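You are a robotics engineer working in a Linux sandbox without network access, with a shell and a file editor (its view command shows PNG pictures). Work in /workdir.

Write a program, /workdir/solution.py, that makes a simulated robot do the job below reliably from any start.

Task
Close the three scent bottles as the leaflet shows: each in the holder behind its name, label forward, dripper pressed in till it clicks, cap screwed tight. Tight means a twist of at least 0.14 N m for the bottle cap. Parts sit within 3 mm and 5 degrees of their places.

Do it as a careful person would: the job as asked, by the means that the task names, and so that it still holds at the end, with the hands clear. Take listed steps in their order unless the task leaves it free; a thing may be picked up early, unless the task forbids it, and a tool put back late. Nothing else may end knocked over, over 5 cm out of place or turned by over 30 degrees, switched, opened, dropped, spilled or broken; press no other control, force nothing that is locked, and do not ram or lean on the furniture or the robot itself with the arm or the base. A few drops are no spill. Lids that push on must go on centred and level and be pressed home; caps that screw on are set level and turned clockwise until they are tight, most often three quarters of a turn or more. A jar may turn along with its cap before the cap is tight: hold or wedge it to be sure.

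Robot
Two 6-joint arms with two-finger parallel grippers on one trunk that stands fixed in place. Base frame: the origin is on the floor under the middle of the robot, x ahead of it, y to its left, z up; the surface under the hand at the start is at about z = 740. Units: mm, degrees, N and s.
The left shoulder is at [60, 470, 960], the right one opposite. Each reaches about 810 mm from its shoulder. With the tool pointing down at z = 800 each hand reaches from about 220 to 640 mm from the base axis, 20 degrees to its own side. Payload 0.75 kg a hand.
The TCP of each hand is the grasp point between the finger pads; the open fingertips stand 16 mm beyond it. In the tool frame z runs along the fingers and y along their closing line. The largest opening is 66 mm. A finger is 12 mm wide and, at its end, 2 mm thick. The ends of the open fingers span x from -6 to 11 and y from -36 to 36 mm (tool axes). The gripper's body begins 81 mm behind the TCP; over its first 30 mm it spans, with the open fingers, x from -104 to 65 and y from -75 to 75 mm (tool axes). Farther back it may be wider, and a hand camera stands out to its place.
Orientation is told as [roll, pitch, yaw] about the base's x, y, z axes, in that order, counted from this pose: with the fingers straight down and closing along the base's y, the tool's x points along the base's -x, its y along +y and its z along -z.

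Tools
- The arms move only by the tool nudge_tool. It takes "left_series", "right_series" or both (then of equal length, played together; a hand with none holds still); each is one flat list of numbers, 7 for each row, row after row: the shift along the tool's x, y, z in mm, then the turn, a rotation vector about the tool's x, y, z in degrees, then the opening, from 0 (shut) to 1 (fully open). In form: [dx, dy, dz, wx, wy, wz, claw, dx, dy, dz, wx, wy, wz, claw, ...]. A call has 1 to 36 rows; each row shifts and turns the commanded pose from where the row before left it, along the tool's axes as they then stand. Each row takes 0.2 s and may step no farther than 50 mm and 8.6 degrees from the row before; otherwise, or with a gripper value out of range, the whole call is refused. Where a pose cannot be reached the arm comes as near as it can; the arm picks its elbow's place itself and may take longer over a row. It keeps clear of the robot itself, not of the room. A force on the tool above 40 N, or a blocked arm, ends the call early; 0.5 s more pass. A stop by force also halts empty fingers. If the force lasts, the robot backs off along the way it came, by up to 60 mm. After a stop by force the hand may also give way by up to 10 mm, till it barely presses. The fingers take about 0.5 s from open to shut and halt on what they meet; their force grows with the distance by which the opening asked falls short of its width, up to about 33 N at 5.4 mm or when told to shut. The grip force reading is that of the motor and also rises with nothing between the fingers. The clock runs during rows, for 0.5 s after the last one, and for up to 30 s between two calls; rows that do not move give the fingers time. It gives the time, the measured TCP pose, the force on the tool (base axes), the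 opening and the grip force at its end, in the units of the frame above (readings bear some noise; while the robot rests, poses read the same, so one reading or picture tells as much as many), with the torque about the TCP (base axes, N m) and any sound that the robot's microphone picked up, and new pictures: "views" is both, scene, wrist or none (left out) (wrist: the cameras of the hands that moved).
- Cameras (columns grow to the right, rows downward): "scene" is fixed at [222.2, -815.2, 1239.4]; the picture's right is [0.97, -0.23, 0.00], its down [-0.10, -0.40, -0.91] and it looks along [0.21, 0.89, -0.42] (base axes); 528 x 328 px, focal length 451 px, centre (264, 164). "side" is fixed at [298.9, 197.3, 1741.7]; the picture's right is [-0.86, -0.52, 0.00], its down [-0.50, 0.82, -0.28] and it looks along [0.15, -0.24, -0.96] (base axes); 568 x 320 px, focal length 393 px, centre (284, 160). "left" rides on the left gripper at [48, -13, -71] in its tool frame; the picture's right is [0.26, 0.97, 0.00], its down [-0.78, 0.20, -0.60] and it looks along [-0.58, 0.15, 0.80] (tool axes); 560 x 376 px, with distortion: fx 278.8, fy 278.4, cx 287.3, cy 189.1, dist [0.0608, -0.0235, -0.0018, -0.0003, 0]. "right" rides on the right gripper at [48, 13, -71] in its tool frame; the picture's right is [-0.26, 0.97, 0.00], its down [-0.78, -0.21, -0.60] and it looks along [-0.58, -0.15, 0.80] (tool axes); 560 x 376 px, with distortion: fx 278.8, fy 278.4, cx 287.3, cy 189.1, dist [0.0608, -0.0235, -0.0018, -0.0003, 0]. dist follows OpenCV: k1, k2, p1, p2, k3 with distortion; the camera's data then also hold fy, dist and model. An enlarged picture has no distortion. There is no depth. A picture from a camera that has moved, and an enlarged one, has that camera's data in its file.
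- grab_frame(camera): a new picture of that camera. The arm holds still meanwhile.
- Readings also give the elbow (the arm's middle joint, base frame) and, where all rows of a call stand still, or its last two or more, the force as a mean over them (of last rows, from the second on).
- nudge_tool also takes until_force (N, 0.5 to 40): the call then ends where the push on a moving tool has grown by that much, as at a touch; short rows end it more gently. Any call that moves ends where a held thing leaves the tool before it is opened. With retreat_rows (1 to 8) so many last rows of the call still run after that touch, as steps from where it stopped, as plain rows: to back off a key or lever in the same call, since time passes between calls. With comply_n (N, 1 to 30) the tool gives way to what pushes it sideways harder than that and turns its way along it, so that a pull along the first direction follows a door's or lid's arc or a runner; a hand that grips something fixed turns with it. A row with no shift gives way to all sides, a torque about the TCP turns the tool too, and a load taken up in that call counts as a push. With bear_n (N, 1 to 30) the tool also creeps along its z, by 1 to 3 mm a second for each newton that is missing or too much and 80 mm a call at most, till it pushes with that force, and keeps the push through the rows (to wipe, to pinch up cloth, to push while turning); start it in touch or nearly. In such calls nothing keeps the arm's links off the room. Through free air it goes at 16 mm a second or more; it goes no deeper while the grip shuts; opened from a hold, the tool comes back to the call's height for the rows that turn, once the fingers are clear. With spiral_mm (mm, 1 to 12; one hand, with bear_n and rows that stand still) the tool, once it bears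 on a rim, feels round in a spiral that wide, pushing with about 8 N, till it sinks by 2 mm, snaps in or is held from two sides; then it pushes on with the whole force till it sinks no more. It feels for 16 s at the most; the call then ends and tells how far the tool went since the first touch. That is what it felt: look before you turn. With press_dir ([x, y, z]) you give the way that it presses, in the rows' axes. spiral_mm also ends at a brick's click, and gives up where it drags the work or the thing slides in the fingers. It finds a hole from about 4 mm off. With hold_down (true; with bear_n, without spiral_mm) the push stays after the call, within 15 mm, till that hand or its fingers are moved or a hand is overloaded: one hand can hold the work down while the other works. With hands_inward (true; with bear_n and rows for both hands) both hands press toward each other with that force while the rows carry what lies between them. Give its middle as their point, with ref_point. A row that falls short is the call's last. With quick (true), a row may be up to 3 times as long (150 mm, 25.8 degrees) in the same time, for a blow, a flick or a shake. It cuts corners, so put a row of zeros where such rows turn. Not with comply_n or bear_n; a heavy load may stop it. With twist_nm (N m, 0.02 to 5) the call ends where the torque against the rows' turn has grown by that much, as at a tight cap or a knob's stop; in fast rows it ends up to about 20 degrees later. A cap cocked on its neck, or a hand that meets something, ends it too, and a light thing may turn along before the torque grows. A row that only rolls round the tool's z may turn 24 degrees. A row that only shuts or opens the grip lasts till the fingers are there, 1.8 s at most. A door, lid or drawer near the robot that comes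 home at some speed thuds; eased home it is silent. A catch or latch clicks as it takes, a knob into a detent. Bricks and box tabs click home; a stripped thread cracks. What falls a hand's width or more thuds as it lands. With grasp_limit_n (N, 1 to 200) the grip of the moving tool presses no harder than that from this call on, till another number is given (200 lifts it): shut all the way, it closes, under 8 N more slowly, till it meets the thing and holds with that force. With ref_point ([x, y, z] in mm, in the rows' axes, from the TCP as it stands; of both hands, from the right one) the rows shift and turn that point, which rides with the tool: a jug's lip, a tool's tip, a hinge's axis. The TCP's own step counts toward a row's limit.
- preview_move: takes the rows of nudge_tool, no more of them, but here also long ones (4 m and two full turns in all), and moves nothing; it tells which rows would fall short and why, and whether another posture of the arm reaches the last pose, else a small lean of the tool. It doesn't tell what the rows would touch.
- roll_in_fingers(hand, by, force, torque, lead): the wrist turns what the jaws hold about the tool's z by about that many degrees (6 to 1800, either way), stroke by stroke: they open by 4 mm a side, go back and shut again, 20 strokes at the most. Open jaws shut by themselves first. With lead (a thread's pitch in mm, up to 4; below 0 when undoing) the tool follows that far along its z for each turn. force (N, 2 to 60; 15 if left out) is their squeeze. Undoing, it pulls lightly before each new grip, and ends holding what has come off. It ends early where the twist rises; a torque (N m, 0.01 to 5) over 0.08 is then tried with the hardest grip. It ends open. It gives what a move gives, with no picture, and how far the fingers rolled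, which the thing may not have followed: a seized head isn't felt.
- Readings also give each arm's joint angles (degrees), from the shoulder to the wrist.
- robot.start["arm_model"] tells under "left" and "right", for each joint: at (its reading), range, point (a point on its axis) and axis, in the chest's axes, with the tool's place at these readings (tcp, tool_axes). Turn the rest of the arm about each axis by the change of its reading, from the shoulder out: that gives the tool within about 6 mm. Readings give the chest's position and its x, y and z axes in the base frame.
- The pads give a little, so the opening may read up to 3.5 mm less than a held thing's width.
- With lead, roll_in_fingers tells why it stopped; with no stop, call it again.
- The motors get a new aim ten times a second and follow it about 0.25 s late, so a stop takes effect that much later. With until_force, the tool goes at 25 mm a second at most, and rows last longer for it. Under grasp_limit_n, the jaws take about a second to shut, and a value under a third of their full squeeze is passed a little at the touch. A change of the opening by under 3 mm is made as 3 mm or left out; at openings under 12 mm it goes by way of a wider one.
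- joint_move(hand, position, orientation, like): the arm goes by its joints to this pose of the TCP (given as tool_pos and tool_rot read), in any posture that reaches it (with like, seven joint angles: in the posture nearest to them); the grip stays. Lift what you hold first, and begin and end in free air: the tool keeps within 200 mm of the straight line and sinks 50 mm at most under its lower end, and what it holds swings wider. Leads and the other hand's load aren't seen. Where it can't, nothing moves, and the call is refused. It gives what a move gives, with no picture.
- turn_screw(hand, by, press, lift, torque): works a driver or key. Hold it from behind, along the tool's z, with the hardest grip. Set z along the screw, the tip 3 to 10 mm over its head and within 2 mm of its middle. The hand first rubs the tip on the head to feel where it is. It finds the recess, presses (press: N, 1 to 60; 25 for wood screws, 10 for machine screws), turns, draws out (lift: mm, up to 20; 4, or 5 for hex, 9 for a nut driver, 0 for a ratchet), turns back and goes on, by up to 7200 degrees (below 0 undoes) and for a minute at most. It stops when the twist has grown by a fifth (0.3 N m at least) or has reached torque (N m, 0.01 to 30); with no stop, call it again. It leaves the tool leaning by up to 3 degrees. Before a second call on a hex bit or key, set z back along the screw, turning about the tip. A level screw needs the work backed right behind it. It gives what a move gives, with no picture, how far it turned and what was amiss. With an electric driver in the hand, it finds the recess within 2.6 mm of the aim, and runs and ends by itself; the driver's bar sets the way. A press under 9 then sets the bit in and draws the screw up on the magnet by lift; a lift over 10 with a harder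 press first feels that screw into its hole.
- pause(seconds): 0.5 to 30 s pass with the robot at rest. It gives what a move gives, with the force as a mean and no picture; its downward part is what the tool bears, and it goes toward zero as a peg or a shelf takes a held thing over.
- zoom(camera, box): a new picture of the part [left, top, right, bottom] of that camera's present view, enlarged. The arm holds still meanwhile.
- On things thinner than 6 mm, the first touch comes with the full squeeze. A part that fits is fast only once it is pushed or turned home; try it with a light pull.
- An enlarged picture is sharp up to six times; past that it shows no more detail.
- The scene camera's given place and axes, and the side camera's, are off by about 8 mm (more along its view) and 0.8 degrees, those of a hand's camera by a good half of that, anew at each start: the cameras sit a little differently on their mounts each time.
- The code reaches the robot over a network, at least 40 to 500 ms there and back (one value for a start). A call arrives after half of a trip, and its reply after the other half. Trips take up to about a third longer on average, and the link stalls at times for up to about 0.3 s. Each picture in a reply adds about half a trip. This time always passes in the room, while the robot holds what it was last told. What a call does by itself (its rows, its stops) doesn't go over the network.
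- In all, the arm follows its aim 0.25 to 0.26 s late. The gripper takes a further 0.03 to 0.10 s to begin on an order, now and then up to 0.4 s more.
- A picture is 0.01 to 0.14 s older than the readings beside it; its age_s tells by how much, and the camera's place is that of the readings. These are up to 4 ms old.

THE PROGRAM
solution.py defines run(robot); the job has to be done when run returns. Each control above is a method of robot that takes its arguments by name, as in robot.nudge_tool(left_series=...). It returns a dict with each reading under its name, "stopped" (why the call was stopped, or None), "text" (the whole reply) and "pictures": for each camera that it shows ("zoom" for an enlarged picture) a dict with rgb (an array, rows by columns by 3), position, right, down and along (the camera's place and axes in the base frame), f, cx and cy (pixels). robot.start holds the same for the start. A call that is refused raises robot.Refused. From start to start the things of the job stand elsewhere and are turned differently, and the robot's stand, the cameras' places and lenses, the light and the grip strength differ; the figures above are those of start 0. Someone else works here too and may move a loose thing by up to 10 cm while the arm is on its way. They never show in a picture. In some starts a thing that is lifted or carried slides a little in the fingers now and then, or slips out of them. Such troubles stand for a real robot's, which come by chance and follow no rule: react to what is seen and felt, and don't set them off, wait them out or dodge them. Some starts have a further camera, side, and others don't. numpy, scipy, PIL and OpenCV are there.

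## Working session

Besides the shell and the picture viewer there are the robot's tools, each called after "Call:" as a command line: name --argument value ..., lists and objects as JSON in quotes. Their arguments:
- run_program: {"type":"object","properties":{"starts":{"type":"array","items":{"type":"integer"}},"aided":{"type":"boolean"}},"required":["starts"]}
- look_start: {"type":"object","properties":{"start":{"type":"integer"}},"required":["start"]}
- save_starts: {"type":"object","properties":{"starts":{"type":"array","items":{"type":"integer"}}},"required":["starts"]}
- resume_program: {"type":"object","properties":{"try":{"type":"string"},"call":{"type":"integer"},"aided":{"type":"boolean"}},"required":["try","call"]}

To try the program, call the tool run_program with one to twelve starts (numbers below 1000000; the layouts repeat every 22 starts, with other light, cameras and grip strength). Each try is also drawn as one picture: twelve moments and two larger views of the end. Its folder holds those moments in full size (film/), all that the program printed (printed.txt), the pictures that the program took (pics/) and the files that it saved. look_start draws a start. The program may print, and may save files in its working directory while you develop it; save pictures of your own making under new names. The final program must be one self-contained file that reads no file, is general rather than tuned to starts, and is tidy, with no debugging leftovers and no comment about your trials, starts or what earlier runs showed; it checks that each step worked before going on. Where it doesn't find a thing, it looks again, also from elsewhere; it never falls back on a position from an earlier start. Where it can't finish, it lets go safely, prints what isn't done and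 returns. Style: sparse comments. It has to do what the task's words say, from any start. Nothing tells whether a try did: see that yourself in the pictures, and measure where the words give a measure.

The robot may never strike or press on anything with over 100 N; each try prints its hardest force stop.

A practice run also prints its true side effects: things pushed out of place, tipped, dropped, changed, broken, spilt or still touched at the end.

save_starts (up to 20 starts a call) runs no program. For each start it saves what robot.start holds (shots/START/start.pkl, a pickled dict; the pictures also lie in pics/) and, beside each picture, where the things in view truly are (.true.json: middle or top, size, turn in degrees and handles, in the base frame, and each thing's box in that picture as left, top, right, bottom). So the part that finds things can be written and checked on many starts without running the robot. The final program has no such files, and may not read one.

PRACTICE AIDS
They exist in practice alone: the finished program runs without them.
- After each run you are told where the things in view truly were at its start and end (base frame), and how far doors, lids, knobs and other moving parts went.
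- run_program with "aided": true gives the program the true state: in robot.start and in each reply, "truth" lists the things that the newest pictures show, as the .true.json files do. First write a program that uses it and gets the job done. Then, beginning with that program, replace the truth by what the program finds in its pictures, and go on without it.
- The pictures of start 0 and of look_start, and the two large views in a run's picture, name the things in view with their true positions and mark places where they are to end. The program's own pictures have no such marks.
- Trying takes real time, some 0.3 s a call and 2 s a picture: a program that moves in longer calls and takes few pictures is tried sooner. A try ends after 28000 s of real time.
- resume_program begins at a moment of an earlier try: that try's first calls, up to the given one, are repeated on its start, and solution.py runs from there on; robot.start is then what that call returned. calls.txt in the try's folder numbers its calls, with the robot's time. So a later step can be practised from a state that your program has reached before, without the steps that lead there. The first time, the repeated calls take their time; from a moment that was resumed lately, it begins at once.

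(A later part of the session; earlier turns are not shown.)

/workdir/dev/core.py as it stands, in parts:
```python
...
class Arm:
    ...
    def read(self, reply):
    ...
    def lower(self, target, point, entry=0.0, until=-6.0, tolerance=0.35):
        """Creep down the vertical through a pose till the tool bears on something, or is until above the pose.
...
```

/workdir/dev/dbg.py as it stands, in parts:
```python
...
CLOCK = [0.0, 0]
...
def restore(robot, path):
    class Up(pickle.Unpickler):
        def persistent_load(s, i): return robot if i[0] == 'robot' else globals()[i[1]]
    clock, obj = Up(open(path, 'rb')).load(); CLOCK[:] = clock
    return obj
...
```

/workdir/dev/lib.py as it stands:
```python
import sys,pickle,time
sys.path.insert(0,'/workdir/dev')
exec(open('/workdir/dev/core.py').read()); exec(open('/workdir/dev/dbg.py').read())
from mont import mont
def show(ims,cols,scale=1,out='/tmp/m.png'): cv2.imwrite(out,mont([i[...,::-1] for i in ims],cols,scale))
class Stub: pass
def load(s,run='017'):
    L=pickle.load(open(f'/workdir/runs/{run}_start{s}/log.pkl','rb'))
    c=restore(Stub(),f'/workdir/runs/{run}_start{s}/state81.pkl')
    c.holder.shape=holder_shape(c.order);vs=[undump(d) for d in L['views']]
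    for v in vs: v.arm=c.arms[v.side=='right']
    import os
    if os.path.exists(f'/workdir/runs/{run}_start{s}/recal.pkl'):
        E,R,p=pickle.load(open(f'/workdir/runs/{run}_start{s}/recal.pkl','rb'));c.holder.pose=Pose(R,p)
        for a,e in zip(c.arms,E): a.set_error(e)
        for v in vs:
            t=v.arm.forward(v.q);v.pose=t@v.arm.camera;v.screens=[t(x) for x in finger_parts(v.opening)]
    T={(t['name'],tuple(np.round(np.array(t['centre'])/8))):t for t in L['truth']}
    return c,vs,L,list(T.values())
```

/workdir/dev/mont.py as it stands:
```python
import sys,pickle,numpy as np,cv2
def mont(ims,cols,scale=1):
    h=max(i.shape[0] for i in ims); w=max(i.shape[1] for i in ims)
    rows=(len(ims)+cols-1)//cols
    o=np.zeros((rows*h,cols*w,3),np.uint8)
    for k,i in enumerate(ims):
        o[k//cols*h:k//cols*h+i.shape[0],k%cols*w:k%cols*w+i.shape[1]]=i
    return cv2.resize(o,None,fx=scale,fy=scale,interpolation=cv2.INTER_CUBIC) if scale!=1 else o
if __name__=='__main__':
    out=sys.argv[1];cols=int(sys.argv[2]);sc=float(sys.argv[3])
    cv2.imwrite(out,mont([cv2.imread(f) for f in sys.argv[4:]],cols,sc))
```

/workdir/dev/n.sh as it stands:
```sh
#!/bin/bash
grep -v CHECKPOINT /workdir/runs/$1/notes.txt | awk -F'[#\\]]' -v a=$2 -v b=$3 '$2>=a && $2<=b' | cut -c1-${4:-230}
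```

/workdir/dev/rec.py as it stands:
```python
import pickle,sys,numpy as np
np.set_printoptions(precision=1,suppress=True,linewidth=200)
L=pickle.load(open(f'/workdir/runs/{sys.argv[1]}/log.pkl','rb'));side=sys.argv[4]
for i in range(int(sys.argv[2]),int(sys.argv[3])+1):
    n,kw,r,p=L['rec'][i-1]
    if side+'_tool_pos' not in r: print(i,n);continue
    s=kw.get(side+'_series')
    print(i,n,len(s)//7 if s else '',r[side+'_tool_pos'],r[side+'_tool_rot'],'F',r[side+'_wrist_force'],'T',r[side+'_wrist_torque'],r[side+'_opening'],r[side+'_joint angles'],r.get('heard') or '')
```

View /tmp/a.png

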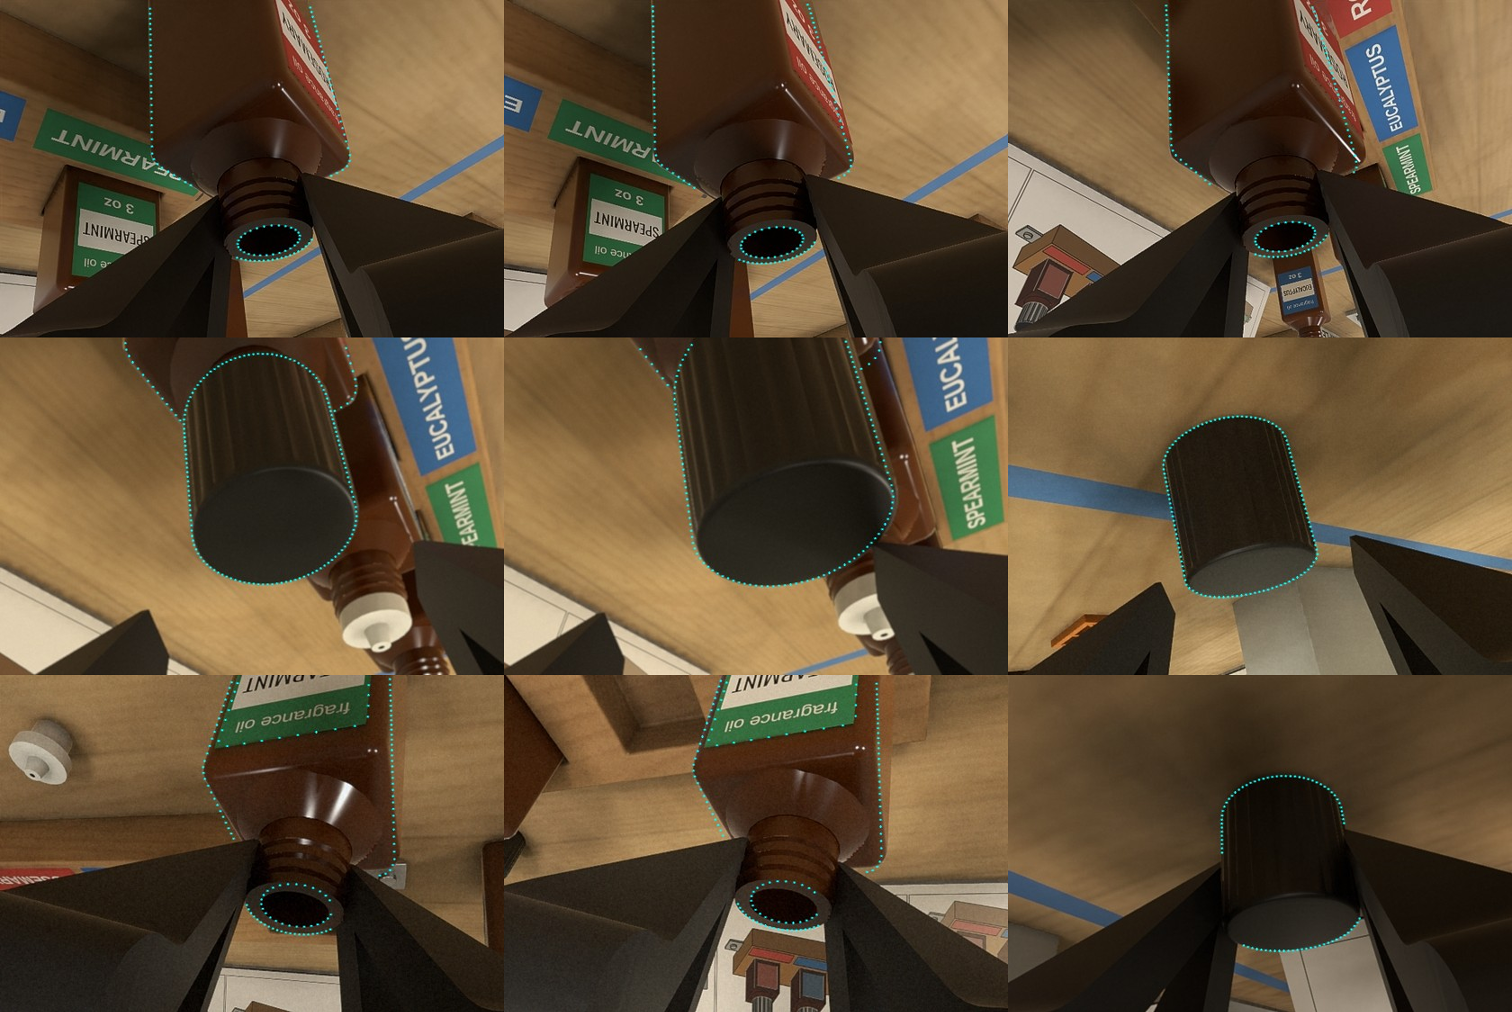

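```bash
cd /workdir && cat > /tmp/q.py <<'E'
exec(open('/workdir/dev/lib.py').read())
import glob,re
for run,calls in (('020_start47',(460,461,462,463)),('020_start49',(562,563,564,565,621,622,1269,1270,1271))):
    L=pickle.load(open(f'/workdir/runs/{run}/log.pkl','rb'))
    for i in calls:
        n,kw,r,p=L['rec'][i-1]
        for side in('left','right'):
            if side+'_series' in kw: print(run,i,side,np.array(kw[side+'_series']).reshape(-1,7)[:2].round(2).tolist(),r[side+'_tool_rot'],r[side+'_joint angles'],r[side+'_opening'])
    print([ (k,v) for k,v in L['rec'][calls[2]-1][2].items() if not k.startswith(('left','right','chest','text','truth'))])
print(L['rec'][1270][2]['text'][:700])
for run in ['020_start%d'%s for s in (46,47,49,50,53,54,55)]:
    fs=sorted(glob.glob(f'/workdir/runs/{run}/state*.pkl'),key=lambda f:int(re.findall(r'state(\d+)',f)[0]))
    print(run)
    for f in fs[::5]:
        w=restore(Stub(),f)
        print('  ',CLOCK[1],*[f'{a.side[0]} {a.lag[1].round(1)} {a.lag[-1].round(1)}' for a in w.cell.arms])
E
python3 /tmp/q.py
```

```text
020_start47 460 right [[4.0, 5.41, 5.28, -0.4, 0.85, -0.38, 0.0], [0.0, 0.0, 0.0, 0.0, 0.0, 0.0, 0.0]] [0.9, -29.4, 59.1] [39.5, 48.6, 0.0, 56.5, 14.0, 48.2, -26.8] 18.9
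020_start47 461 right [[-6.0, -4.84, -10.82, 1.17, -0.36, -0.73, 0.0]] [0.5, -29.1, 59.5] [39.6, 48.6, 0.0, 56.4, 13.5, 48.3, -26.7] 18.9
020_start47 462 right [[0.0, 0.0, 0.0, 0.0, 0.0, 0.0, 0.67], [0.0, 0.0, 0.0, 0.0, 0.0, 0.0, 0.67]] [0.5, -29.2, 59.4] [39.6, 48.5, 0.0, 56.4, 13.5, 48.3, -26.6] 44.0
020_start47 463 right [[-29.37, -0.69, -31.81, 0.86, -4.63, -0.02, 0.67], [-1.23, -0.02, -2.18, 0.0, 0.0, 0.07, 0.67]] [0.6, -32.1, 59.1] [39.3, 46.2, 0.0, 59.8, 15.6, 44.7, -28.3] 44.0
[('stopped', None), ('time_s', 534.7)]
020_start49 562 left [[6.85, 9.23, 2.7, -0.75, 0.76, -0.01, 0.0], [0.0, 0.0, 0.0, 0.0, 0.0, 0.0, 0.0]] [2.2, -33.7, -58.5] [39.3, 43.1, 0.0, 67.1, 13.7, 37.8, -27.0] 6.6
020_start49 563 left [[-25.52, -5.45, -23.11, -0.13, -3.36, 0.8, 0.0]] [2.2, -33.7, -58.6] [39.3, 43.1, 0.0, 67.1, 13.7, 37.9, -27.0] 6.6
020_start49 564 left [[0.0, 0.0, 0.0, 0.0, 0.0, 0.0, 0.67], [0.0, 0.0, 0.0, 0.0, 0.0, 0.0, 0.67]] [2.1, -33.8, -58.5] [39.3, 43.0, 0.0, 67.0, 13.9, 38.0, -27.1] 43.7
020_start49 565 left [[-30.94, 2.12, -29.37, -0.89, -4.5, -0.11, 0.67], [-1.43, 0.12, -2.08, -0.0, -0.0, -0.03, 0.67]] [2.7, -36.9, -58.3] [39.4, 40.4, 0.0, 70.3, 15.4, 34.3, -28.1] 43.7
020_start49 621 right [[-6.83, 0.45, -8.68, 0.49, -0.15, -1.16, 0.0]] [-0.3, -33.6, 64.8] [38.6, 46.7, 0.0, 61.7, 20.6, 42.6, -37.7] 18.7
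020_start49 622 right [[0.0, 0.0, 0.0, 0.0, 0.0, 0.0, 0.67], [0.0, 0.0, 0.0, 0.0, 0.0, 0.0, 0.67]] [-0.4, -33.6, 65.0] [38.7, 46.7, 0.0, 61.7, 20.6, 42.6, -37.8] 44.1
020_start49 1269 right [[2.15, 0.04, 2.12, -0.01, 0.09, 0.04, 0.0]] [2.4, -40.8, 42.8] [47.6, 53.8, 0.0, 50.4, -1.4, 35.0, 4.8] 28.9
020_start49 1270 right [[10.55, -3.31, 6.43, 0.25, 0.95, -0.29, 0.0]] [2.2, -41.0, 43.1] [47.6, 53.8, 0.0, 50.6, -1.3, 34.6, 4.5] 28.9
020_start49 1271 right [[0.0, 0.0, 0.0, 0.0, 0.0, 0.0, 0.7], [0.0, 0.0, 0.0, 0.0, 0.0, 0.0, 0.7]] [2.3, -41.1, 43.0] [47.7, 53.8, 0.0, 50.7, -1.3, 34.5, 4.5] 45.6
[('stopped', None), ('time_s', 797.3)]
time_s: 1900.8
left_tool_pos: [336.3, 419.3, 973.9]
left_tool_rot: [-1.9, -4.6, -19.2]
left_wrist_force: [-0.1, 0.2, 0.5]
left_mean force: [-0.07, 0.04, 0.29]
left_wrist_torque: [0.0, 0.01, 0.01]
left_opening: 65.9
left_finger_force: 0.1
left_joint angles: [8.5, -14.8, 0.0, 122.7, 2.9, 68.0, -11.9]
left_elbow: [41.1, 472.9, 1265.1]
right_tool_pos: [532.7, 45.1, 863.7]
right_tool_rot: [2.3, -41.1, 43.0]
right_wrist_force: [-5.2, -4.2, -1.5]
right_mean force: [-1.33, -1.14, -0.01]
right_wrist_torque: [0.19, -0.19, 0.0]
right_opening: 45.6
right_finger_force: 0.0
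right_joint angles: [47.7, 53.8, 0.0, 50.7, -1.3, 34.5, 4.5]
right_elbow: [247.0, -264.9, 1089.0]
right hand out of reach, approached
020_start46
   82 l [0.1 0.6 0.2 0.  0.2 0.4] [ 0.  -1.1 -0.5 -0.6 -0.3 -0.1] r [0.1 0.7 0.4 0.4 0.3 0.1] [-0.3 -1.4 -0.7 -0.  -0.2 -0.5]
   396 l [0.3 0.6 0.2 0.3 0.1 0.2] [ 0.2 -1.8 -0.7 -0.4 -0.5 -0.4] r [-0.   0.7  0.4  0.   0.2  0. ] [-0.1 -1.9 -0.6 -0.  -0.2 -0.2]
   713 l [0.3 0.5 0.4 0.3 0.4 0.2] [ 0.2 -2.  -0.5 -0.4 -0.4 -0.4] r [-0.   1.1  0.2  0.5  0.2  0.6] [-0.4 -1.9 -1.  -0.4 -0.3 -0.7]
020_start47
   82 l [ 0.3  0.6  0.3 -0.2  0.1  0.5] [ 0.  -1.2 -0.5 -0.7 -0.2  0. ] r [0.2 0.5 0.4 0.2 0.1 0.3] [-0.1 -1.4 -0.4  0.  -0.2 -0.1]
   362 l [ 0.2  0.3  0.4 -0.2  0.4  0.3] [ 0.2 -1.9 -0.3 -0.7 -0.3  0.1] r [ 0.1  0.5  0.5  0.6 -0.2 -0. ] [-0.  -2.  -0.4  0.2 -0.3 -0.4]
   889 l [ 0.2  0.4  0.4 -0.2  0.5  0.3] [ 0.1 -2.1 -0.4 -0.5 -0.3  0. ] r [ 0.1  0.3  0.2 -0.3  3.5  3.1] [ 0.2 -1.9 -3.3 -3.   0.2  0.3]
020_start49
   82 l [ 0.3  0.6  0.2 -0.1  0.2  0.7] [ 0.  -1.2 -0.5 -0.9 -0.3 -0.1] r [ 0.1  0.2  0.4  0.5 -0.   0.3] [-0.1 -1.5 -0.1  0.1 -0.3 -0.3]
   463 l [ 0.2  0.3  0.6 -0.3  0.1  0.2] [ 0.2 -2.  -0.1 -0.5 -0.7  0.1] r [ 0.2  0.3  0.6  0.4  0.  -0. ] [-0.  -2.2 -0.2  0.3 -0.5 -0. ]
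   829 l [ 0.2  0.5  0.5 -0.3  2.8  1.7] [ 0.2 -1.1 -1.6 -2.  -0.8  0. ] r [0.4 2.7 0.6 0.3 3.4 2.1] [ 0.1 -0.5 -3.2 -2.1 -0.1 -0.1]
   1289 l [0.5 3.  0.2 1.  3.4 1.5] [ 0.2 -0.6 -3.3 -1.8 -0.4 -2.3] r [ 0.3 -0.1 -0.1 -0.1  2.6  1.2] [ 0.  -1.4 -2.8 -0.8  0.1  0.2]
020_start50
   82 l [ 0.2  0.7  0.5 -0.   0.2  0.7] [ 0.1 -1.4 -0.5 -0.6 -0.3 -0.1] r [0.1 0.7 0.4 0.1 0.5 0.1] [-0.2 -1.3 -0.9 -0.1 -0.3 -0.2]
   558 l [ 0.3  0.5  0.6 -0.   0.4  0.7] [ 0.3 -2.2 -0.6 -0.8 -0.4 -0.2] r [0.1 0.8 0.3 0.5 0.  0. ] [-0.1 -1.6 -0.7 -0.1 -0.3 -0.8]
   757 l [0.3 0.6 0.4 0.2 0.4 0.5] [ 0.3 -2.  -0.7 -0.5 -0.3 -0.1] r [ 0.1  0.7  0.3  0.2 -0.  -0.1] [-0.  -1.8 -0.7  0.1 -0.6 -0.5]
   1343 l [0.3 0.6 0.4 0.2 0.4 0.5] [ 0.3 -2.  -0.7 -0.5 -0.3 -0.1] r [ 0.1  0.1  0.9  1.  -0.3  0.5] [-0.3 -2.   0.3 -0.5 -1.1 -1.3]
020_start53
   82 l [ 0.2  0.7  0.3 -0.2  0.2  0.7] [ 0.1 -1.1 -0.7 -0.8 -0.4  0.1] r [0.2 0.5 0.4 0.1 0.1 0.4] [-0.1 -1.3 -0.4 -0.2 -0.4 -0. ]
   325 l [ 0.3 -0.2  0.3  0.   0.1  0.3] [-0.  -2.5 -0.6 -0.2 -0.5 -0.1] r [ 0.1  0.2  0.5 -0.1 -0.   0.5] [-0.1 -1.4  0.1 -0.2 -0.3 -0.1]
   765 l [ 0.2 -0.3  0.3  0.  -0.1  0. ] [-0.2 -3.  -0.7 -0.1 -0.5 -0.1] r [ 0.2 -0.1  0.6 -0.1  0.   0.8] [-0.  -1.8  0.1 -0.3 -0.2  0. ]
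   1380 l [ 0.2 -0.1  0.5  0.2 -0.1  0.4] [-0.  -2.7 -0.8 -0.3 -0.6  0. ] r [ 0.2 -0.2  0.3  0.3 -0.1  0.6] [-0.6 -2.5  0.  -0.4 -0.1 -0.4]
020_start54
   82 l [ 0.2  0.5  0.3 -0.2  0.1  0.9] [ 0.1 -1.2 -0.5 -0.9 -0.1  0. ] r [ 0.2  0.1  0.6  0.2 -0.   0.2] [-0.  -1.4 -0.1 -0.  -0.5 -0.1]
   369 l [ 0.2  0.5  0.5  0.3 -0.1  0.4] [ 0.3 -1.8 -0.6 -0.6 -0.5 -0.4] r [ 0.2  0.4  0.6  0.6 -0.  -0.1] [-0.1 -1.5  0.1  0.1 -0.8 -0. ]
   750 l [0.2 0.5 0.4 0.3 0.1 0.4] [ 0.3 -1.6 -0.2 -0.6 -0.5 -0.1] r [ 0.2  0.2  1.6  0.9 -0.3  0.4] [-0.1 -2.5  0.3  0.  -1.3 -0.7]
020_start55
   82 l [ 0.2  0.1  0.4 -0.1 -0.1  0.7] [ 0.1 -1.2 -0.1 -0.8 -0.4  0. ] r [0.1 0.6 0.4 0.3 0.4 0.3] [-0.2 -1.3 -0.7 -0.2 -0.2 -0.2]
   379 l [ 0.4  0.1  0.6  0.1 -0.1  0.4] [ 0.2 -2.2  0.  -0.6 -0.8 -0.3] r [ 0.1  0.7  0.3 -0.1  0.2  0.3] [ 0.1 -1.4 -0.6 -0.3 -0.4 -0.1]
   769 l [0.4 0.2 0.6 0.1 0.2 0.5] [ 0.3 -2.2 -0.2 -0.6 -0.5 -0. ] r [ 0.1  0.5  0.5 -0.1  0.3  0.2] [-0.3 -1.9 -0.6 -0.5 -0.3 -0.2]
```

```bash
cd /workdir
python3 - <<'E'
import re,glob,numpy as np
np.set_printoptions(precision=1,suppress=True,linewidth=200)
for f in sorted(glob.glob('/workdir/runs/020_start*/notes.txt')):
    free=[];jumps=[];lat=[];ins={'bottle':[],'dripper':[],'cap':[]};kind=None;ent={'bottle':21.5,'dripper':12,'cap':13.5};st=[]
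    for l in open(f):
        m=re.search(r'\] (?:MOVE|grip) (\w+)',l)
        if m: kind=m[1]
        if '] lower' in l:
            T=np.array([[float(x) for x in re.split('[,/]',t)] for t in l.split('lower')[1].split()])
            for i in range(len(T)-1):
                if T[i:,2].min()<T[i,2]-1.5 and T[i,2]>ent[kind]+2: free.append(T[i,3])
                if i>2 and T[i,2]>ent[kind]-1: lat.append(np.hypot(*T[i,:2]))
                jumps.append(T[i,2]-T[i+1,2])
        m=re.search(r'inserted (\w+) (.*)',l)
        if m: ins[m[1]].append(round(float(m[2]),1))
        m=re.search(r'\] settled (\d+)',l)
        if m: st.append(int(m[1]))
        if 'unsettled' in l: st.append(99)
    print(f[-17:-10],'freeF',np.percentile(free,[50,90,100]),'jump',np.percentile(jumps,[90,100]),'lat',np.percentile(lat,[50,90]),'unsettled',st.count(99),len(st),ins)
E
cat > /tmp/q.py <<'E'
import pickle
L=pickle.load(open('/workdir/runs/020_start53/log.pkl','rb'))
for i,(n,kw,r,p) in enumerate(L['rec']):
    if n=='joint_move': print(i+1,L['rec'][i-1][2]['time_s'],r['time_s'],kw['position'],r[kw['hand']+'_tool_pos'])
L=pickle.load(open('/workdir/runs/020_start49/log.pkl','rb'))
print(L['rec'][1270][2]['text'][600:])
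E
python3 /tmp/q.py; grep -h "press" runs/020_start*/notes.txt | grep True | awk '{print $4}' | tr '\n' ' '; grep -c "gauge dripper" runs/020_start*/notes.txt | tr '\n' ' '
```

```text
start46 freeF [2. 4. 5.] jump [3.3 7.9] lat [1.  2.1] unsettled 0 22 {'bottle': [-0.7, -0.2, 0.4], 'dripper': [2.2, 2.1, 1.4], 'cap': [0.5, -0.7, 12.6, -0.8]}
start47 freeF [2. 3. 4.] jump [3.6 6.8] lat [0.8 2. ] unsettled 0 54 {'bottle': [0.5, 0.5, 0.0], 'dripper': [2.4, 1.4, 0.9], 'cap': [1.1, -0.0, 0.1]}
start48 freeF [ 2.  4. 28.] jump [ 3.6 41.4] lat [0.9 2.3] unsettled 3 16 {'bottle': [18.7, -0.8, 0.6, 0.1], 'dripper': [2.5, 1.1, 1.4], 'cap': [1.0, 9.1, 1.5, 13.8, 2.7, 19.8, 21.0, 22.7, 23.8]}
start49 freeF [1. 3. 4.] jump [ 3. 10.] lat [1.2 2.9] unsettled 0 34 {'bottle': [-0.2, 20.5, -0.1, -0.1], 'dripper': [12.8, 3.2, 1.1, 2.2], 'cap': [14.1, 15.1, 15.6, 2.1, 0.1, -0.2]}
start50 freeF [0. 3. 5.] jump [3.6 8.1] lat [1.  2.1] unsettled 0 34 {'bottle': [0.9, 19.7, 19.8, 20.2, 20.4, 20.8, 20.1, -0.1, 0.3], 'dripper': [2.1, 2.8, 1.5], 'cap': [0.8, 0.0, 0.2]}
start51 freeF [2. 4. 7.] jump [3.  4.9] lat [1.4 2.1] unsettled 0 1 {'bottle': [10.9], 'dripper': [], 'cap': []}
start52 freeF [2. 4. 4.] jump [3.5 9.8] lat [1.2 2.2] unsettled 1 29 {'bottle': [-0.2, -0.2, -0.1], 'dripper': [2.7, 2.2, 1.5], 'cap': [0.8, 1.3, 1.2]}
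start53 freeF [1. 3. 4.] jump [3.4 7.9] lat [0.9 2.2] unsettled 0 23 {'bottle': [0.3, -0.3, -0.3], 'dripper': [2.6, 17.1, 14.4, 17.2, 9.4, 16.2, 13.8, 10.1, 16.4, 8.3, 14.9, 12.4, 9.6, 17.4, 9.2, 18.9, 12.9, 13.2, 10.6, 1.5, 1.5], 'cap': [8.4, 14.3, 8.3, 0.7, 7.2, 1.0, -0.1]}
start54 freeF [3. 4. 5.] jump [ 3.6 15.8] lat [0.9 2. ] unsettled 0 39 {'bottle': [-0.8, 0.6, 0.4], 'dripper': [2.1, 1.4, 1.7], 'cap': [1.0, 0.1, 0.2]}
start55 freeF [2. 4. 5.] jump [3.5 8.2] lat [1.  1.7] unsettled 0 27 {'bottle': [0.1, 0.1, 0.7], 'dripper': [2.5, 1.4, 0.9], 'cap': [7.8, 1.5, 0.3, -0.1]}
263 351.4 352.3 [503.6526679009735, 136.2105684167198, 910.6839045719565] [503.5, 135.9, 908.5]
0.0, 50.7, -1.3, 34.5, 4.5]
right_elbow: [247.0, -264.9, 1089.0]
right hand out of reach, approached as far as the arm can: row 1 (row 1: the arm can't take that pose from this posture; short by 0.0 mm and 3.0 degrees)
right joints allow a turn about the tool's z of: [170.0, -180.0]
chest position: [0.1, 0.2, 959.8]
chest axes: [[1.0, 0.0, 0.0], [0.0, 1.0, 0.0], [0.0, 0.0, 1.0]]
stops so far: 1, the hardest at 45 N
9 18 9 18 6 9 12 12 23 15 21 9 6 21 15 15 12 9 23 6 15 18 12 27 15 18 6 runs/020_start46/notes.txt:11 runs/020_start47/notes.txt:3 runs/020_start48/notes.txt:6 runs/020_start49/notes.txt:7 runs/020_start50/notes.txt:12 runs/020_start51/notes.txt:0 runs/020_start52/notes.txt:3 runs/020_start53/notes.txt:6 runs/020_start54/notes.txt:6 runs/020_start55/notes.txt:7 
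```

```bash
cd /workdir && for s in 46 50 54 55; do echo $s; grep -hE "\] press|inserted dripper|gauge dripper|MOVE dripper" runs/020_start$s/notes.txt | awk '/gauge/{printf "G%s ",$5;next} /MOVE/{printf "\n";next} /inserted/{printf "I%s ",$5;next} {sub(/^.*press /,""); gsub(/ +/," "); gsub(/False/,""); printf "| %s",$0}' | cut -c1-900; echo; done; grep -h "stroke " runs/020_start46/notes.txt | cut -c1-110 | head -40
```

```text
46

I2.22 | 6 [-2.57 -0.36 -0.25] [-7. -5.4 8.2] | 9 [-1.53 -0.23 -1.41] [ 4.4 8.3 13.6] TrueG84.81 
I2.13 | 6 [-2.74 1.68 -0.73] [-8.9 7.6 8.9] | 9 [-2.31 1.92 -0.81] [-2.8 2. 12.3] | 12 [-1.3 1.93 -0.91] [-2.3 0.5 15.5] | 15 [-1.19 1.71 -0.9 ] [-6.8 6.6 14.6] | 18 [-1.19 0.58 -1.12] [ 4.5 -2.8 23.1] G85.05 G85.1 G84.9 G84.94 | 6 [-2.04 1.17 -2.41] [-4.4 3.1 7.3] | 9 [-1.81 1.9 -3.72] [-2.6 0.7 8.9] | 12 [-2.69 2.22 -7.11] [-1.9 1.6 10.1] | 15 [-2.63 2.13 -7.31] [-7.2 5.6 11.7] | 18 [-2.53 2.08 -7.52] [ 3. -3.2 17. ] | 21 [-1. 1.74 -7.6 ] [-5.9 3.6 16.5] | 23 [-1.88 1.81 -7.62] [ 2.5 -2.8 22.3] | 25 [-1.65 1.4 -7.71] [ 0.7 -0.7 20.3] | 27 [-1.43 1.32 -7.91] [-8.6 7. 23.1] | 29 [-1.6 1.24 -8.01] [ 1.9 -1.1 26.2] G85.06 G85.19 G85.16 G85.18 | 6 [-0.56 0.27 -0.42] [ 7.9 -6.5 11.1] | 9 [-0.77 0.43 -0.51] [ 0.5 -0.8 11.4] | 12 [-1.92 1.54 -0.7 ] [-3.7 1.7 13.2] | 15 [-2.06 1.78 -0.7 ] [-6.1 3.6 13.6] | 18 [-1.66 1.45 -1.63] [-0.3 -1.5 16.8] TrueG84.24 
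I1.35 | 6 [-0.46 -1.16 -0.2 ] [-5.4 -2.3 10.4] | 9 [-0.73 -1.32 -1.07] [ 9.7 7.6 15.4] TrueG84.21 

50

I2.08 | 6 [-2.11 -0.48 -1.42] [3. 2.9 9.9] TrueG84.64 
I2.84 | 6 [-0.49 0.92 -0.55] [ 4.8 -4.1 13.3] | 9 [-1.54 1.6 -1.04] [ 6.2 -4.5 16.1] | 12 [-1.65 1.56 -1.04] [ 4.1 -1.5 16.1] | 15 [-1.64 1.59 -1.26] [ 2. 0.9 19. ] | 18 [-1.74 1.6 -1.45] [ 6.6 -3.6 22.6] G85.23 G85.35 G85.13 | 6 [-0.88 1.05 -1.85] [ 4.9 -6. 7.7] | 9 [-2.52 1.76 -3.42] [-0.5 0.2 9.5] | 12 [-3.19 4.25 -8.37] [-6.1 6.2 8.4] | 15 [-3.2 3.38 -8.49] [-1.5 3.6 12.7] | 18 [-3.07 2.3 -8.51] [ 2.4 2.1 16. ] | 21 [-2.15 1.12 -8.42] [ 3.1 -0.9 19. ] | 23 [-1.59 1.76 -8.43] [-8. 8.2 17.5] | 25 [-1.08 2.31 -8.74] [-3.5 6.1 20.8] | 27 [-1.13 1.93 -8.85] [-3.9 8.4 22.7] | 29 [-1.13 0.78 -8.82] [-1.4 8.1 25.5] G85.25 G85.38 G85.16 | 6 [-2.15 1.68 -4.39] [-6.2 6.5 6.3] | 9 [-1.88 1.89 -4.99] [-3.2 2.4 6.8] | 12 [-2.04 2.61 -7.35] [-1.5 1.3 9.9] | 15 [-2.11 2.55 -7.57] [ 1.3 1. 13.7] | 18 [-2.24 1.97 -7.87] [ 8.3 -3.4 17.4] | 21 [-2.16 2.03 -8.09] [ 8.7 -5.5 21.5] | 23 [-1.89 2.1 -9.08] [
I1.47 | 6 [-0.39 -1.59 -0.21] [-1. 0.9 11.8] | 9 [-0.81 -2.02 -0.27] [-2.2 -3.6 12.1] | 12 [-1.48 -1.85 -0.19] [ 3.1 -0.1 16.5] | 15 [-2.29 -1.74 -1.25] [-4.2 -7.1 16.2] TrueG84.24 

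54

I2.1 | 6 [-1.86 -0.01 -0.18] [-8. -6.8 6.4] | 9 [-1.94 -0.98 -0.35] [-10.1 -4.5 10.2] | 12 [-1.07 -0.88 -0.17] [-7.6 -0.3 14.3] | 15 [-1.21 -1.15 -0.67] [-4.1 1.5 16.7] | 18 [-1.71 -0.72 -1.63] [-9.4 -3.9 16.7] TrueG84.85 
I1.43 | 6 [-0.88 0.23 -0.23] [-4.5 4.8 8.7] | 9 [-0.85 0.66 -0.31] [-4. 3.3 11.8] | 12 [-0.58 1.51 -1.04] [-3.3 2.2 11.6] TrueG84.02 
I1.74 | 6 [-1.37 -1.69 -0.79] [-6.7 -4.7 9.1] | 9 [-1.5 -2.11 -0.78] [-10.3 -9.2 10.5] | 12 [-1.31 -2.04 -0.85] [ 2.9 1.7 16.6] | 15 [-1.51 -1.82 -0.89] [-3.1 -5.9 15.8] | 18 [-1.8 -1.71 -1.23] [-0.1 -2.7 19.4] G85.3 G85.98 G85.28 | 6 [-1.12 -1.32 -0.51] [-5.6 -5.5 5.7] | 9 [-1.41 -1.56 -1.63] [-7.3 -7.4 9.6] | 12 [-1.86 -1.72 -2.91] [-3.1 -4.9 11.1] | 15 [-1.84 -1.81 -3.1 ] [ 3.4 1.6 15.8] | 18 [-1.78 -1.86 -3.23] [ 8.9 6.2 18.8] | 21 [-1.86 -2.15 -3.54] [-4.9 -6.8 16.9] | 23 [-1.98 -2.04 -3.64] [ 4.1 0.1 20.5] | 25 [-1.81 -1.81 -3.85] [ 5.8 0.3 22.9] | 27 [-1.22 -1.67 -4.29] [ 5.7 1.7 25.5] TrueG83.98 

55

I2.51 | 6 [-2.18 0.18 -0.56] [ 1.8 2.2 13.1] | 9 [-1.45 -0.28 -0.79] [ 1.5 6.9 15.2] | 12 [-1.37 -0.52 -0.77] [ 2.4 9.6 17.7] | 15 [-1.62 -1.82 -1.45] [ 0.4 6.8 19. ] TrueG84.82 
I1.41 | 6 [-1.13 0.33 -0.13] [-2.1 0.4 7.6] | 9 [-1.09 0.62 -0.13] [ 6.3 -7.3 12.8] | 12 [-1.25 1.89 -0.15] [-2.2 -0.1 13.8] | 15 [-1.66 1.87 -0.17] [-4.2 3.1 14.4] | 18 [-1.59 1.42 -0.34] [10.1 -8.2 20.8] G85.18 G85.2 G85.28 G85.23 | 6 [-1.62 0.45 -1.43] [ 3. -1.7 7.5] | 9 [ 0.37 3.1 -1.83] [ 9.9 -11. 12.9] | 12 [-5.46 -0.38 -3.31] [ 4.5 2.4 11.5] | 15 [ 1.28 6.47 -4.36] [-2.2 -1.5 14.2] | 18 [-4.71 -1.21 -5.28] [11.2 3.8 17. ] TrueG84.05 
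I0.95 | 6 [-0.4 -0.97 -0.92] [ 1.7 1.9 12.4] TrueG84.11 

[807s #577] stroke 89.45 0.06 6 8 1 6 12 28.2 28.8 [-0.24 -0.81 -0.27]
[826s #588] stroke 88.56 0.02 7 0 7 9 7 27.7 28.9 [-0.32 -0.61  0.  ]
[846s #599] stroke 87.6 0.04 10 3 5 6 8 27.8 28.5 [-0.88 -0.1   0.32]
[866s #610] stroke 87.04 0.07 13 6 4 6 11 27.8 28.9 [ 0.03 -1.25 -0.24]
[885s #621] stroke 86.32 0.06 8 8 5 8 14 27.8 29.1 [-0.21 -0.88 -0.12]
[905s #632] stroke 85.65 0.04 9 6 0 10 9 28.0 27.8 [-0.38 -0.62  0.17]
[934s #648] stroke 84.81 0.04 9 12 9 2 5 2 9 10 11 11 27.8 29.2 [-0.48 -1.06 -0.18]
[964s #664] stroke 84.07 0.06 12 8 8 8 0 2 7 14 8 -5 28.5 28.3 [-1.37  0.04  0.03]
[994s #680] stroke 83.32 0.04 12 9 7 2 1 2 -1 9 7 12 29.0 29.5 [-2.43 -1.29  0.22]
[1021s #696] stroke 82.29 0.34 0 12 17 18 27 22 28 39 28.8 29.5 [-2.44 -1.03  0.35]
[1034s #706] stroke 82.1 0.33 42 28.8 28.9 [-1.91 -2.05  0.3 ]
[1141s #784] stroke 89.07 0.04 10 5 5 9 11 27.7 29.3 [-0.17 -1.27 -0.08]
[1161s #795] stroke 88.39 0.04 11 5 2 11 15 27.8 28.5 [-1.19  0.02  0.43]
[1180s #806] stroke 87.72 0.05 13 4 4 13 13 28.2 29.1 [-0.49 -0.12 -0.18]
[1206s #823] stroke 87.14 0.04 12 4 4 10 12 28.3 29.0 [-1.41  0.31 -0.28]
[1238s #846] stroke 86.32 0.07 14 6 5 10 13 28.5 29.1 [-0.28  0.62 -0.35]
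[1265s #863] stroke 85.36 0.05 12 3 5 12 17 28.6 29.0 [0.51 0.84 0.04]
[1294s #879] stroke 84.59 0.04 13 9 7 1 5 8 7 13 15 17 28.6 29.5 [-0.5   0.74 -0.22]
[1329s #901] stroke 84.18 0.04 13 12 10 5 -2 0 10 12 10 14 29.0 28.6 [ 0.3  -1.05 -0.32]
[1360s #922] stroke 83.14 0.06 12 14 6 4 2 3 28.3 28.9 [-0.92 -0.76 -2.98]
[1382s #936] stroke 82.82 0.06 11 14 8 5 1 8 27.8 29.0 [-0.83 -0.41 -0.04]
[1408s #951] stroke 82.12 0.43 24 28 32 26 19 18 26 25 48 27.7 29.4 [-1.85 -0.45 -0.07]
[1418s #958] stroke 81.81 0.63 75 28.0 28.7 [-1.26 -1.34  0.28]
[1598s #1094] stroke 89.13 0.06 13 5 11 16 18 28.6 28.5 [-1.93 -1.1   0.14]
[1618s #1105] stroke 88.39 0.04 12 6 7 17 19 28.2 29.0 [-1.57 -0.21  0.41]
[1637s #1116] stroke 87.68 0.05 14 7 7 17 16 27.7 29.5 [-0.68  1.27  0.02]
[1661s #1130] stroke 86.9 0.03 9 2 10 12 18 27.8 29.2 [-1.74  0.03  0.23]
[1681s #1141] stroke 86.2 0.07 15 3 8 15 21 27.8 28.7 [-0.65  1.25  0.48]
[1703s #1154] stroke 85.52 0.06 14 8 4 14 20 28.0 29.2 [-1.57 -0.22  0.01]
[1732s #1170] stroke 84.85 0.04 17 9 12 5 8 8 10 12 17 18 27.8 28.1 [-0.47 -0.77 -0.1 ]
[1761s #1186] stroke 84.05 0.07 14 15 14 4 4 8 17 15 17 19 28.5 29.3 [-0.61 -0.57 -0.28]
[1784s #1198] stroke 83.29 0.05 15 13 8 3 5 10 29.0 29.4 [-0.08 -0.47 -0.3 ]
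[1803s #1210] stroke 82.84 0.08 11 13 3 4 2 19 28.2 28.6 [ 1.1  -0.17  0.21]
[1821s #1220] stroke 82.4 0.31 25 28 33 39 27.7 27.2 [ 0.56  0.13 -0.2 ]
[1831s #1227] stroke 82.3 0.27 41 29.0 28.7 [ 0.49  0.26 -0.07]
```

```bash
cd /workdir && grep -nE "press (6|29)|gauge dripper" runs/020_start46/notes.txt | sed -n 3,16p | cut -c1-150; python3 dev/rec.py 020_start46 425 442 left | cut -c1-140
```

```text
88:[546s #387] press 6 [-2.74  1.68 -0.73] [-8.9  7.6  8.9] False
93:[558s #396] gauge dripper 85.05 [538.66  43.08 833.9 ] yaw 65.00 lean [-0.35  0.09] [-0.38 -0.01  0.2 ] 0.98 45 0.89
95:[564s #401] gauge dripper 85.1 [538.12  42.83 834.49] yaw 65.00 lean [-0.36  0.16] [-0.53 -0.21  0.54] 1.0 57 0.98
96:[570s #405] gauge dripper 84.9 [538.87  42.78 834.1 ] yaw 65.00 lean [-0.36  0.18] [ 0.74 -0.06 -0.19] 0.93 47 0.82
98:[574s #409] gauge dripper 84.94 [538.63  42.6  833.93] yaw 65.00 lean [-0.12  0.2 ] [-0.18 -0.14 -0.21] 0.95 46 0.92
99:[577s #411] press 6 [-2.04  1.17 -2.41] [-4.4  3.1  7.3] False
108:[588s #420] press 29 [-1.6   1.24 -8.01] [ 1.9 -1.1 26.2] False
109:[595s #425] gauge dripper 85.06 [539.04  43.29 833.95] yaw 65.00 lean [-0.24  0.22] [ 0.34  0.61 -0.11] 0.96 44 0.88
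111:[603s #430] gauge dripper 85.19 [538.59  43.26 834.45] yaw 65.00 lean [-0.39  0.22] [-0.47 -0.03  0.38] 1.0 56 0.98
112:[608s #434] gauge dripper 85.16 [538.68  43.   834.15] yaw 65.00 lean [-0.19  0.25] [ 0.14 -0.23 -0.27] 0.78 43 0.89
114:[618s #443] gauge dripper 85.18 [538.66  43.02 834.16] yaw 65.00 lean [-0.4   0.11] [-0.04  0.06 -0.01] 0.94 45 0.89
115:[622s #445] press 6 [-0.56  0.27 -0.42] [ 7.9 -6.5 11.1] False
121:[633s #454] gauge dripper 84.24 [538.25  43.16 833.17] yaw 65.00 lean [-0.39  0.  ] [-0.32  0.26 -0.06] 1.0 47 0.89
134:[707s #506] press 6 [-0.46 -1.16 -0.2 ] [-5.4 -2.3 10.4] False
425 zoom
426 nudge_tool 5 [531.5, 36.7, 904.9] [-2.0, -29.6, -39.5] F [0.9, 0.3, -6.2] T [-0.15, -0.21, 0.03] 44.0 [42.4, 42.9, 0.0, 58.9, 0.8, 48.6,
427 nudge_tool 4 [534.3, 38.1, 894.4] [-2.1, -30.1, -38.8] F [1.7, -2.5, 3.2] T [0.26, 0.23, -0.03] 44.0 [42.2, 43.4, 0.0, 60.1, 0.5, 46.4, 
428 nudge_tool 2 [534.6, 38.4, 891.8] [-2.2, -30.2, -38.7] F [3.2, -1.9, 3.7] T [0.21, 0.29, -0.03] 27.2 [42.1, 43.5, 0.0, 60.5, 0.6, 45.8, 
429 pause  [534.3, 38.8, 891.2] [-2.2, -30.2, -38.7] F [1.8, -0.9, 3.4] T [0.12, 0.26, -0.02] 27.2 [42.1, 43.5, 0.0, 60.6, 0.6, 45.7, 2.5] 
430 zoom
431 nudge_tool 3 [533.3, 38.4, 892.9] [-1.9, -29.8, -39.3] F [-8.6, 7.8, -2.2] T [-0.24, -0.17, -0.01] 27.2 [42.2, 43.5, 0.0, 60.2, 0.6, 46.
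432 nudge_tool 6 [533.9, 38.1, 873.7] [-2.2, -30.0, -38.8] F [-0.3, -0.7, 4.0] T [0.28, 0.21, -0.04] 27.2 [42.2, 44.8, 0.0, 61.6, 0.8, 43.6,
433 pause  [533.8, 38.2, 873.2] [-2.3, -30.0, -38.8] F [-0.6, -0.3, 3.7] T [0.27, 0.17, -0.02] 27.2 [42.2, 44.8, 0.0, 61.7, 0.9, 43.6, 2.2] 
434 zoom
435 nudge_tool 1 [535.7, 40.5, 872.0] [-2.4, -29.9, -38.6] F [2.8, -3.5, 2.8] T [0.26, 0.18, 0.01] 27.2 [41.8, 44.8, 0.0, 61.8, 1.1, 43.4, 2
436 nudge_tool 1 [535.9, 41.0, 871.5] [-2.4, -29.8, -38.6] F [1.0, -2.8, 3.5] T [0.26, 0.19, 0.03] 27.2 [41.8, 44.8, 0.0, 61.9, 1.1, 43.4, 1
437 nudge_tool 1 [536.3, 41.7, 871.0] [-2.4, -29.8, -38.6] F [-2.1, 1.8, 2.5] T [0.06, -0.04, -0.01] 27.2 [41.7, 44.8, 0.0, 61.9, 1.2, 43.4,
438 nudge_tool 1 [536.5, 42.2, 870.7] [-2.4, -29.7, -38.6] F [-12.2, 8.8, -0.6] T [-0.1, -0.22, -0.02] 27.2 [41.7, 44.9, 0.0, 61.9, 1.2, 43.
439 nudge_tool 1 [535.4, 39.4, 872.9] [-2.4, -29.8, -38.6] F [-12.1, 12.2, -1.1] T [-0.22, -0.18, 0.03] 27.2 [41.9, 45.0, 0.0, 61.4, 1.1, 43
440 nudge_tool 1 [535.6, 39.5, 873.0] [-2.4, -29.8, -38.6] F [-10.7, 9.5, 0.1] T [-0.16, -0.18, 0.0] 27.2 [41.9, 45.0, 0.0, 61.3, 1.1, 43.9,
441 nudge_tool 1 [536.6, 40.4, 872.9] [-2.4, -29.8, -38.6] F [-5.4, 5.3, 1.6] T [-0.03, -0.12, -0.01] 27.2 [41.8, 45.0, 0.0, 61.3, 1.1, 43.9
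442 pause  [536.7, 40.4, 872.8] [-2.4, -29.8, -38.6] F [-4.6, 5.0, 1.4] T [-0.04, -0.1, 0.0] 27.2 [41.8, 45.0, 0.0, 61.2, 1.1, 43.9, 1.9] 
```

```bash
cd /workdir && python3 dev/rec.py 020_start46 408 422 left | cut -c1-100;  python3 dev/rec.py 020_start46 444 451 left | cut -c1-100; python3 dev/mont.py /tmp/a.png 3 0.9 runs/020_start46/v0409.jpg runs/020_start46/v0443.jpg runs/020_start46/v0385.jpg 2>&1 | tail -1; ls runs/020_start46/v03[5-9]*
```

```text
408 pause  [536.5, 41.0, 871.8] [-2.2, -29.9, -38.5] F [1.4, -1.6, 3.8] T [0.27, 0.22, 0.02] 28.5 [4
409 zoom
410 nudge_tool 2 [536.9, 41.2, 870.5] [-2.1, -30.2, -38.6] F [5.8, -3.7, 6.4] T [0.21, 0.27, 0.04] 1
411 nudge_tool 2 [535.0, 42.2, 868.1] [-2.1, -29.6, -38.6] F [-4.4, 3.1, 7.3] T [-0.29, -0.24, 0.0] 
412 nudge_tool 2 [535.3, 42.8, 866.8] [-2.0, -29.4, -38.7] F [-2.6, 0.7, 8.9] T [-0.09, -0.1, 0.0] 1
413 nudge_tool 2 [534.4, 43.1, 863.4] [-2.1, -29.1, -38.7] F [-1.9, 1.6, 10.1] T [-0.07, -0.1, 0.0] 
414 nudge_tool 2 [534.4, 43.0, 863.2] [-2.0, -29.1, -38.8] F [-7.2, 5.6, 11.7] T [-0.28, -0.26, 0.02
415 nudge_tool 2 [534.5, 42.9, 863.0] [-1.9, -29.1, -38.7] F [3.0, -3.2, 17.0] T [0.14, 0.3, -0.02] 
416 nudge_tool 2 [536.0, 42.6, 862.9] [-1.9, -29.5, -38.7] F [-5.9, 3.6, 16.5] T [-0.06, -0.31, 0.03
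417 nudge_tool 2 [535.1, 42.6, 862.9] [-1.7, -29.3, -39.0] F [2.5, -2.8, 22.3] T [0.27, 0.27, -0.03]
418 nudge_tool 2 [535.3, 42.3, 862.8] [-1.9, -29.5, -38.9] F [0.7, -0.7, 20.3] T [0.13, -0.15, 0.01]
419 nudge_tool 2 [535.5, 42.3, 862.6] [-2.0, -29.7, -38.9] F [-8.6, 7.0, 23.1] T [-0.13, -0.3, 0.12]
420 nudge_tool 2 [535.3, 42.2, 862.5] [-1.9, -29.7, -39.0] F [1.9, -1.1, 26.2] T [0.34, 0.13, 0.11] 
421 nudge_tool 1 [534.6, 42.7, 862.9] [-1.9, -29.4, -39.1] F [-4.8, 5.0, 5.5] T [-0.2, -0.32, 0.01] 
422 nudge_tool 2 [534.4, 43.1, 863.3] [-1.7, -29.2, -39.3] F [2.4, -1.8, 1.3] T [0.04, 0.13, -0.01] 
444 nudge_tool 2 [536.9, 41.1, 872.4] [-2.2, -29.7, -38.8] F [-4.0, 3.6, 1.0] T [-0.09, 0.05, 0.01] 
445 nudge_tool 2 [536.4, 41.3, 872.0] [-2.2, -29.5, -38.8] F [7.9, -6.5, 11.1] T [0.07, 0.0, -0.06] 
446 nudge_tool 2 [536.2, 41.4, 871.9] [-2.0, -29.4, -39.0] F [0.5, -0.8, 11.4] T [-0.27, -0.24, 0.02
447 nudge_tool 2 [535.1, 42.4, 871.7] [-1.9, -28.9, -39.1] F [-3.7, 1.7, 13.2] T [-0.28, -0.32, 0.0]
448 nudge_tool 2 [535.0, 42.6, 871.7] [-1.9, -28.8, -39.1] F [-6.1, 3.6, 13.6] T [-0.26, -0.32, -0.0
449 nudge_tool 2 [535.4, 42.3, 870.8] [-2.0, -29.0, -39.1] F [-0.3, -1.5, 16.8] T [-0.21, -0.4, 0.0]
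450 nudge_tool 1 [535.2, 42.8, 871.2] [-2.0, -28.8, -39.0] F [3.0, -2.0, 6.5] T [-0.21, -0.39, -0.01
451 nudge_tool 2 [535.3, 43.0, 871.2] [-2.0, -28.9, -39.1] F [5.2, -3.7, 0.7] T [0.09, 0.21, 0.02] 4
AttributeError: 'NoneType' object has no attribute 'shape'
runs/020_start46/v0351.jpg
runs/020_start46/v0361.jpg
runs/020_start46/v0364.jpg
runs/020_start46/v0367.jpg
runs/020_start46/v0370.jpg
runs/020_start46/v0378.jpg
runs/020_start46/v0396.jpg
```

```bash
cd /workdir && cat > /tmp/q.py <<'E'
import pickle
for s,side,rng in ((46,'left',list(range(408,422))+list(range(443,451))+list(range(384,392))),):
    L=pickle.load(open(f'/workdir/runs/020_start{s}/log.pkl','rb'))
    for i in rng:
        n,kw,r,p=L['rec'][i-1]
        if side+'_opening' in r: print(i,r[side+'_tool_pos'][2],r[side+'_opening'],r[side+'_finger_force'],end=' | ')
E
python3 /tmp/q.py; python3 dev/mont.py /tmp/a.png 3 0.9 runs/020_start46/v0409.jpg runs/020_start46/v0443.jpg runs/020_start46/v0378.jpg
```

```text
408 871.8 28.5 0.1 | 410 870.5 19.5 7.1 | 411 868.1 19.7 7.8 | 412 866.8 19.5 7.6 | 413 863.4 19.8 8.4 | 414 863.2 19.8 7.9 | 415 863.0 19.8 8.0 | 416 862.9 19.8 8.4 | 417 862.9 19.8 7.9 | 418 862.8 19.8 8.7 | 419 862.6 20.0 8.9 | 420 862.5 20.0 8.6 | 421 862.9 20.0 8.9 | 444 872.4 6.2 14.9 | 445 872.0 6.2 14.3 | 446 871.9 6.2 14.8 | 447 871.7 6.2 14.8 | 448 871.7 6.2 14.5 | 449 870.8 6.4 14.7 | 450 871.2 6.4 15.0 | 384 865.5 19.4 28.8 | 385 865.7 19.4 28.7 | 386 866.0 19.4 29.1 | 387 865.3 19.4 28.7 | 388 865.2 19.4 28.3 | 389 865.1 19.4 29.5 | 390 865.1 19.4 29.4 | 391 864.9 19.4 29.4 | 
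```

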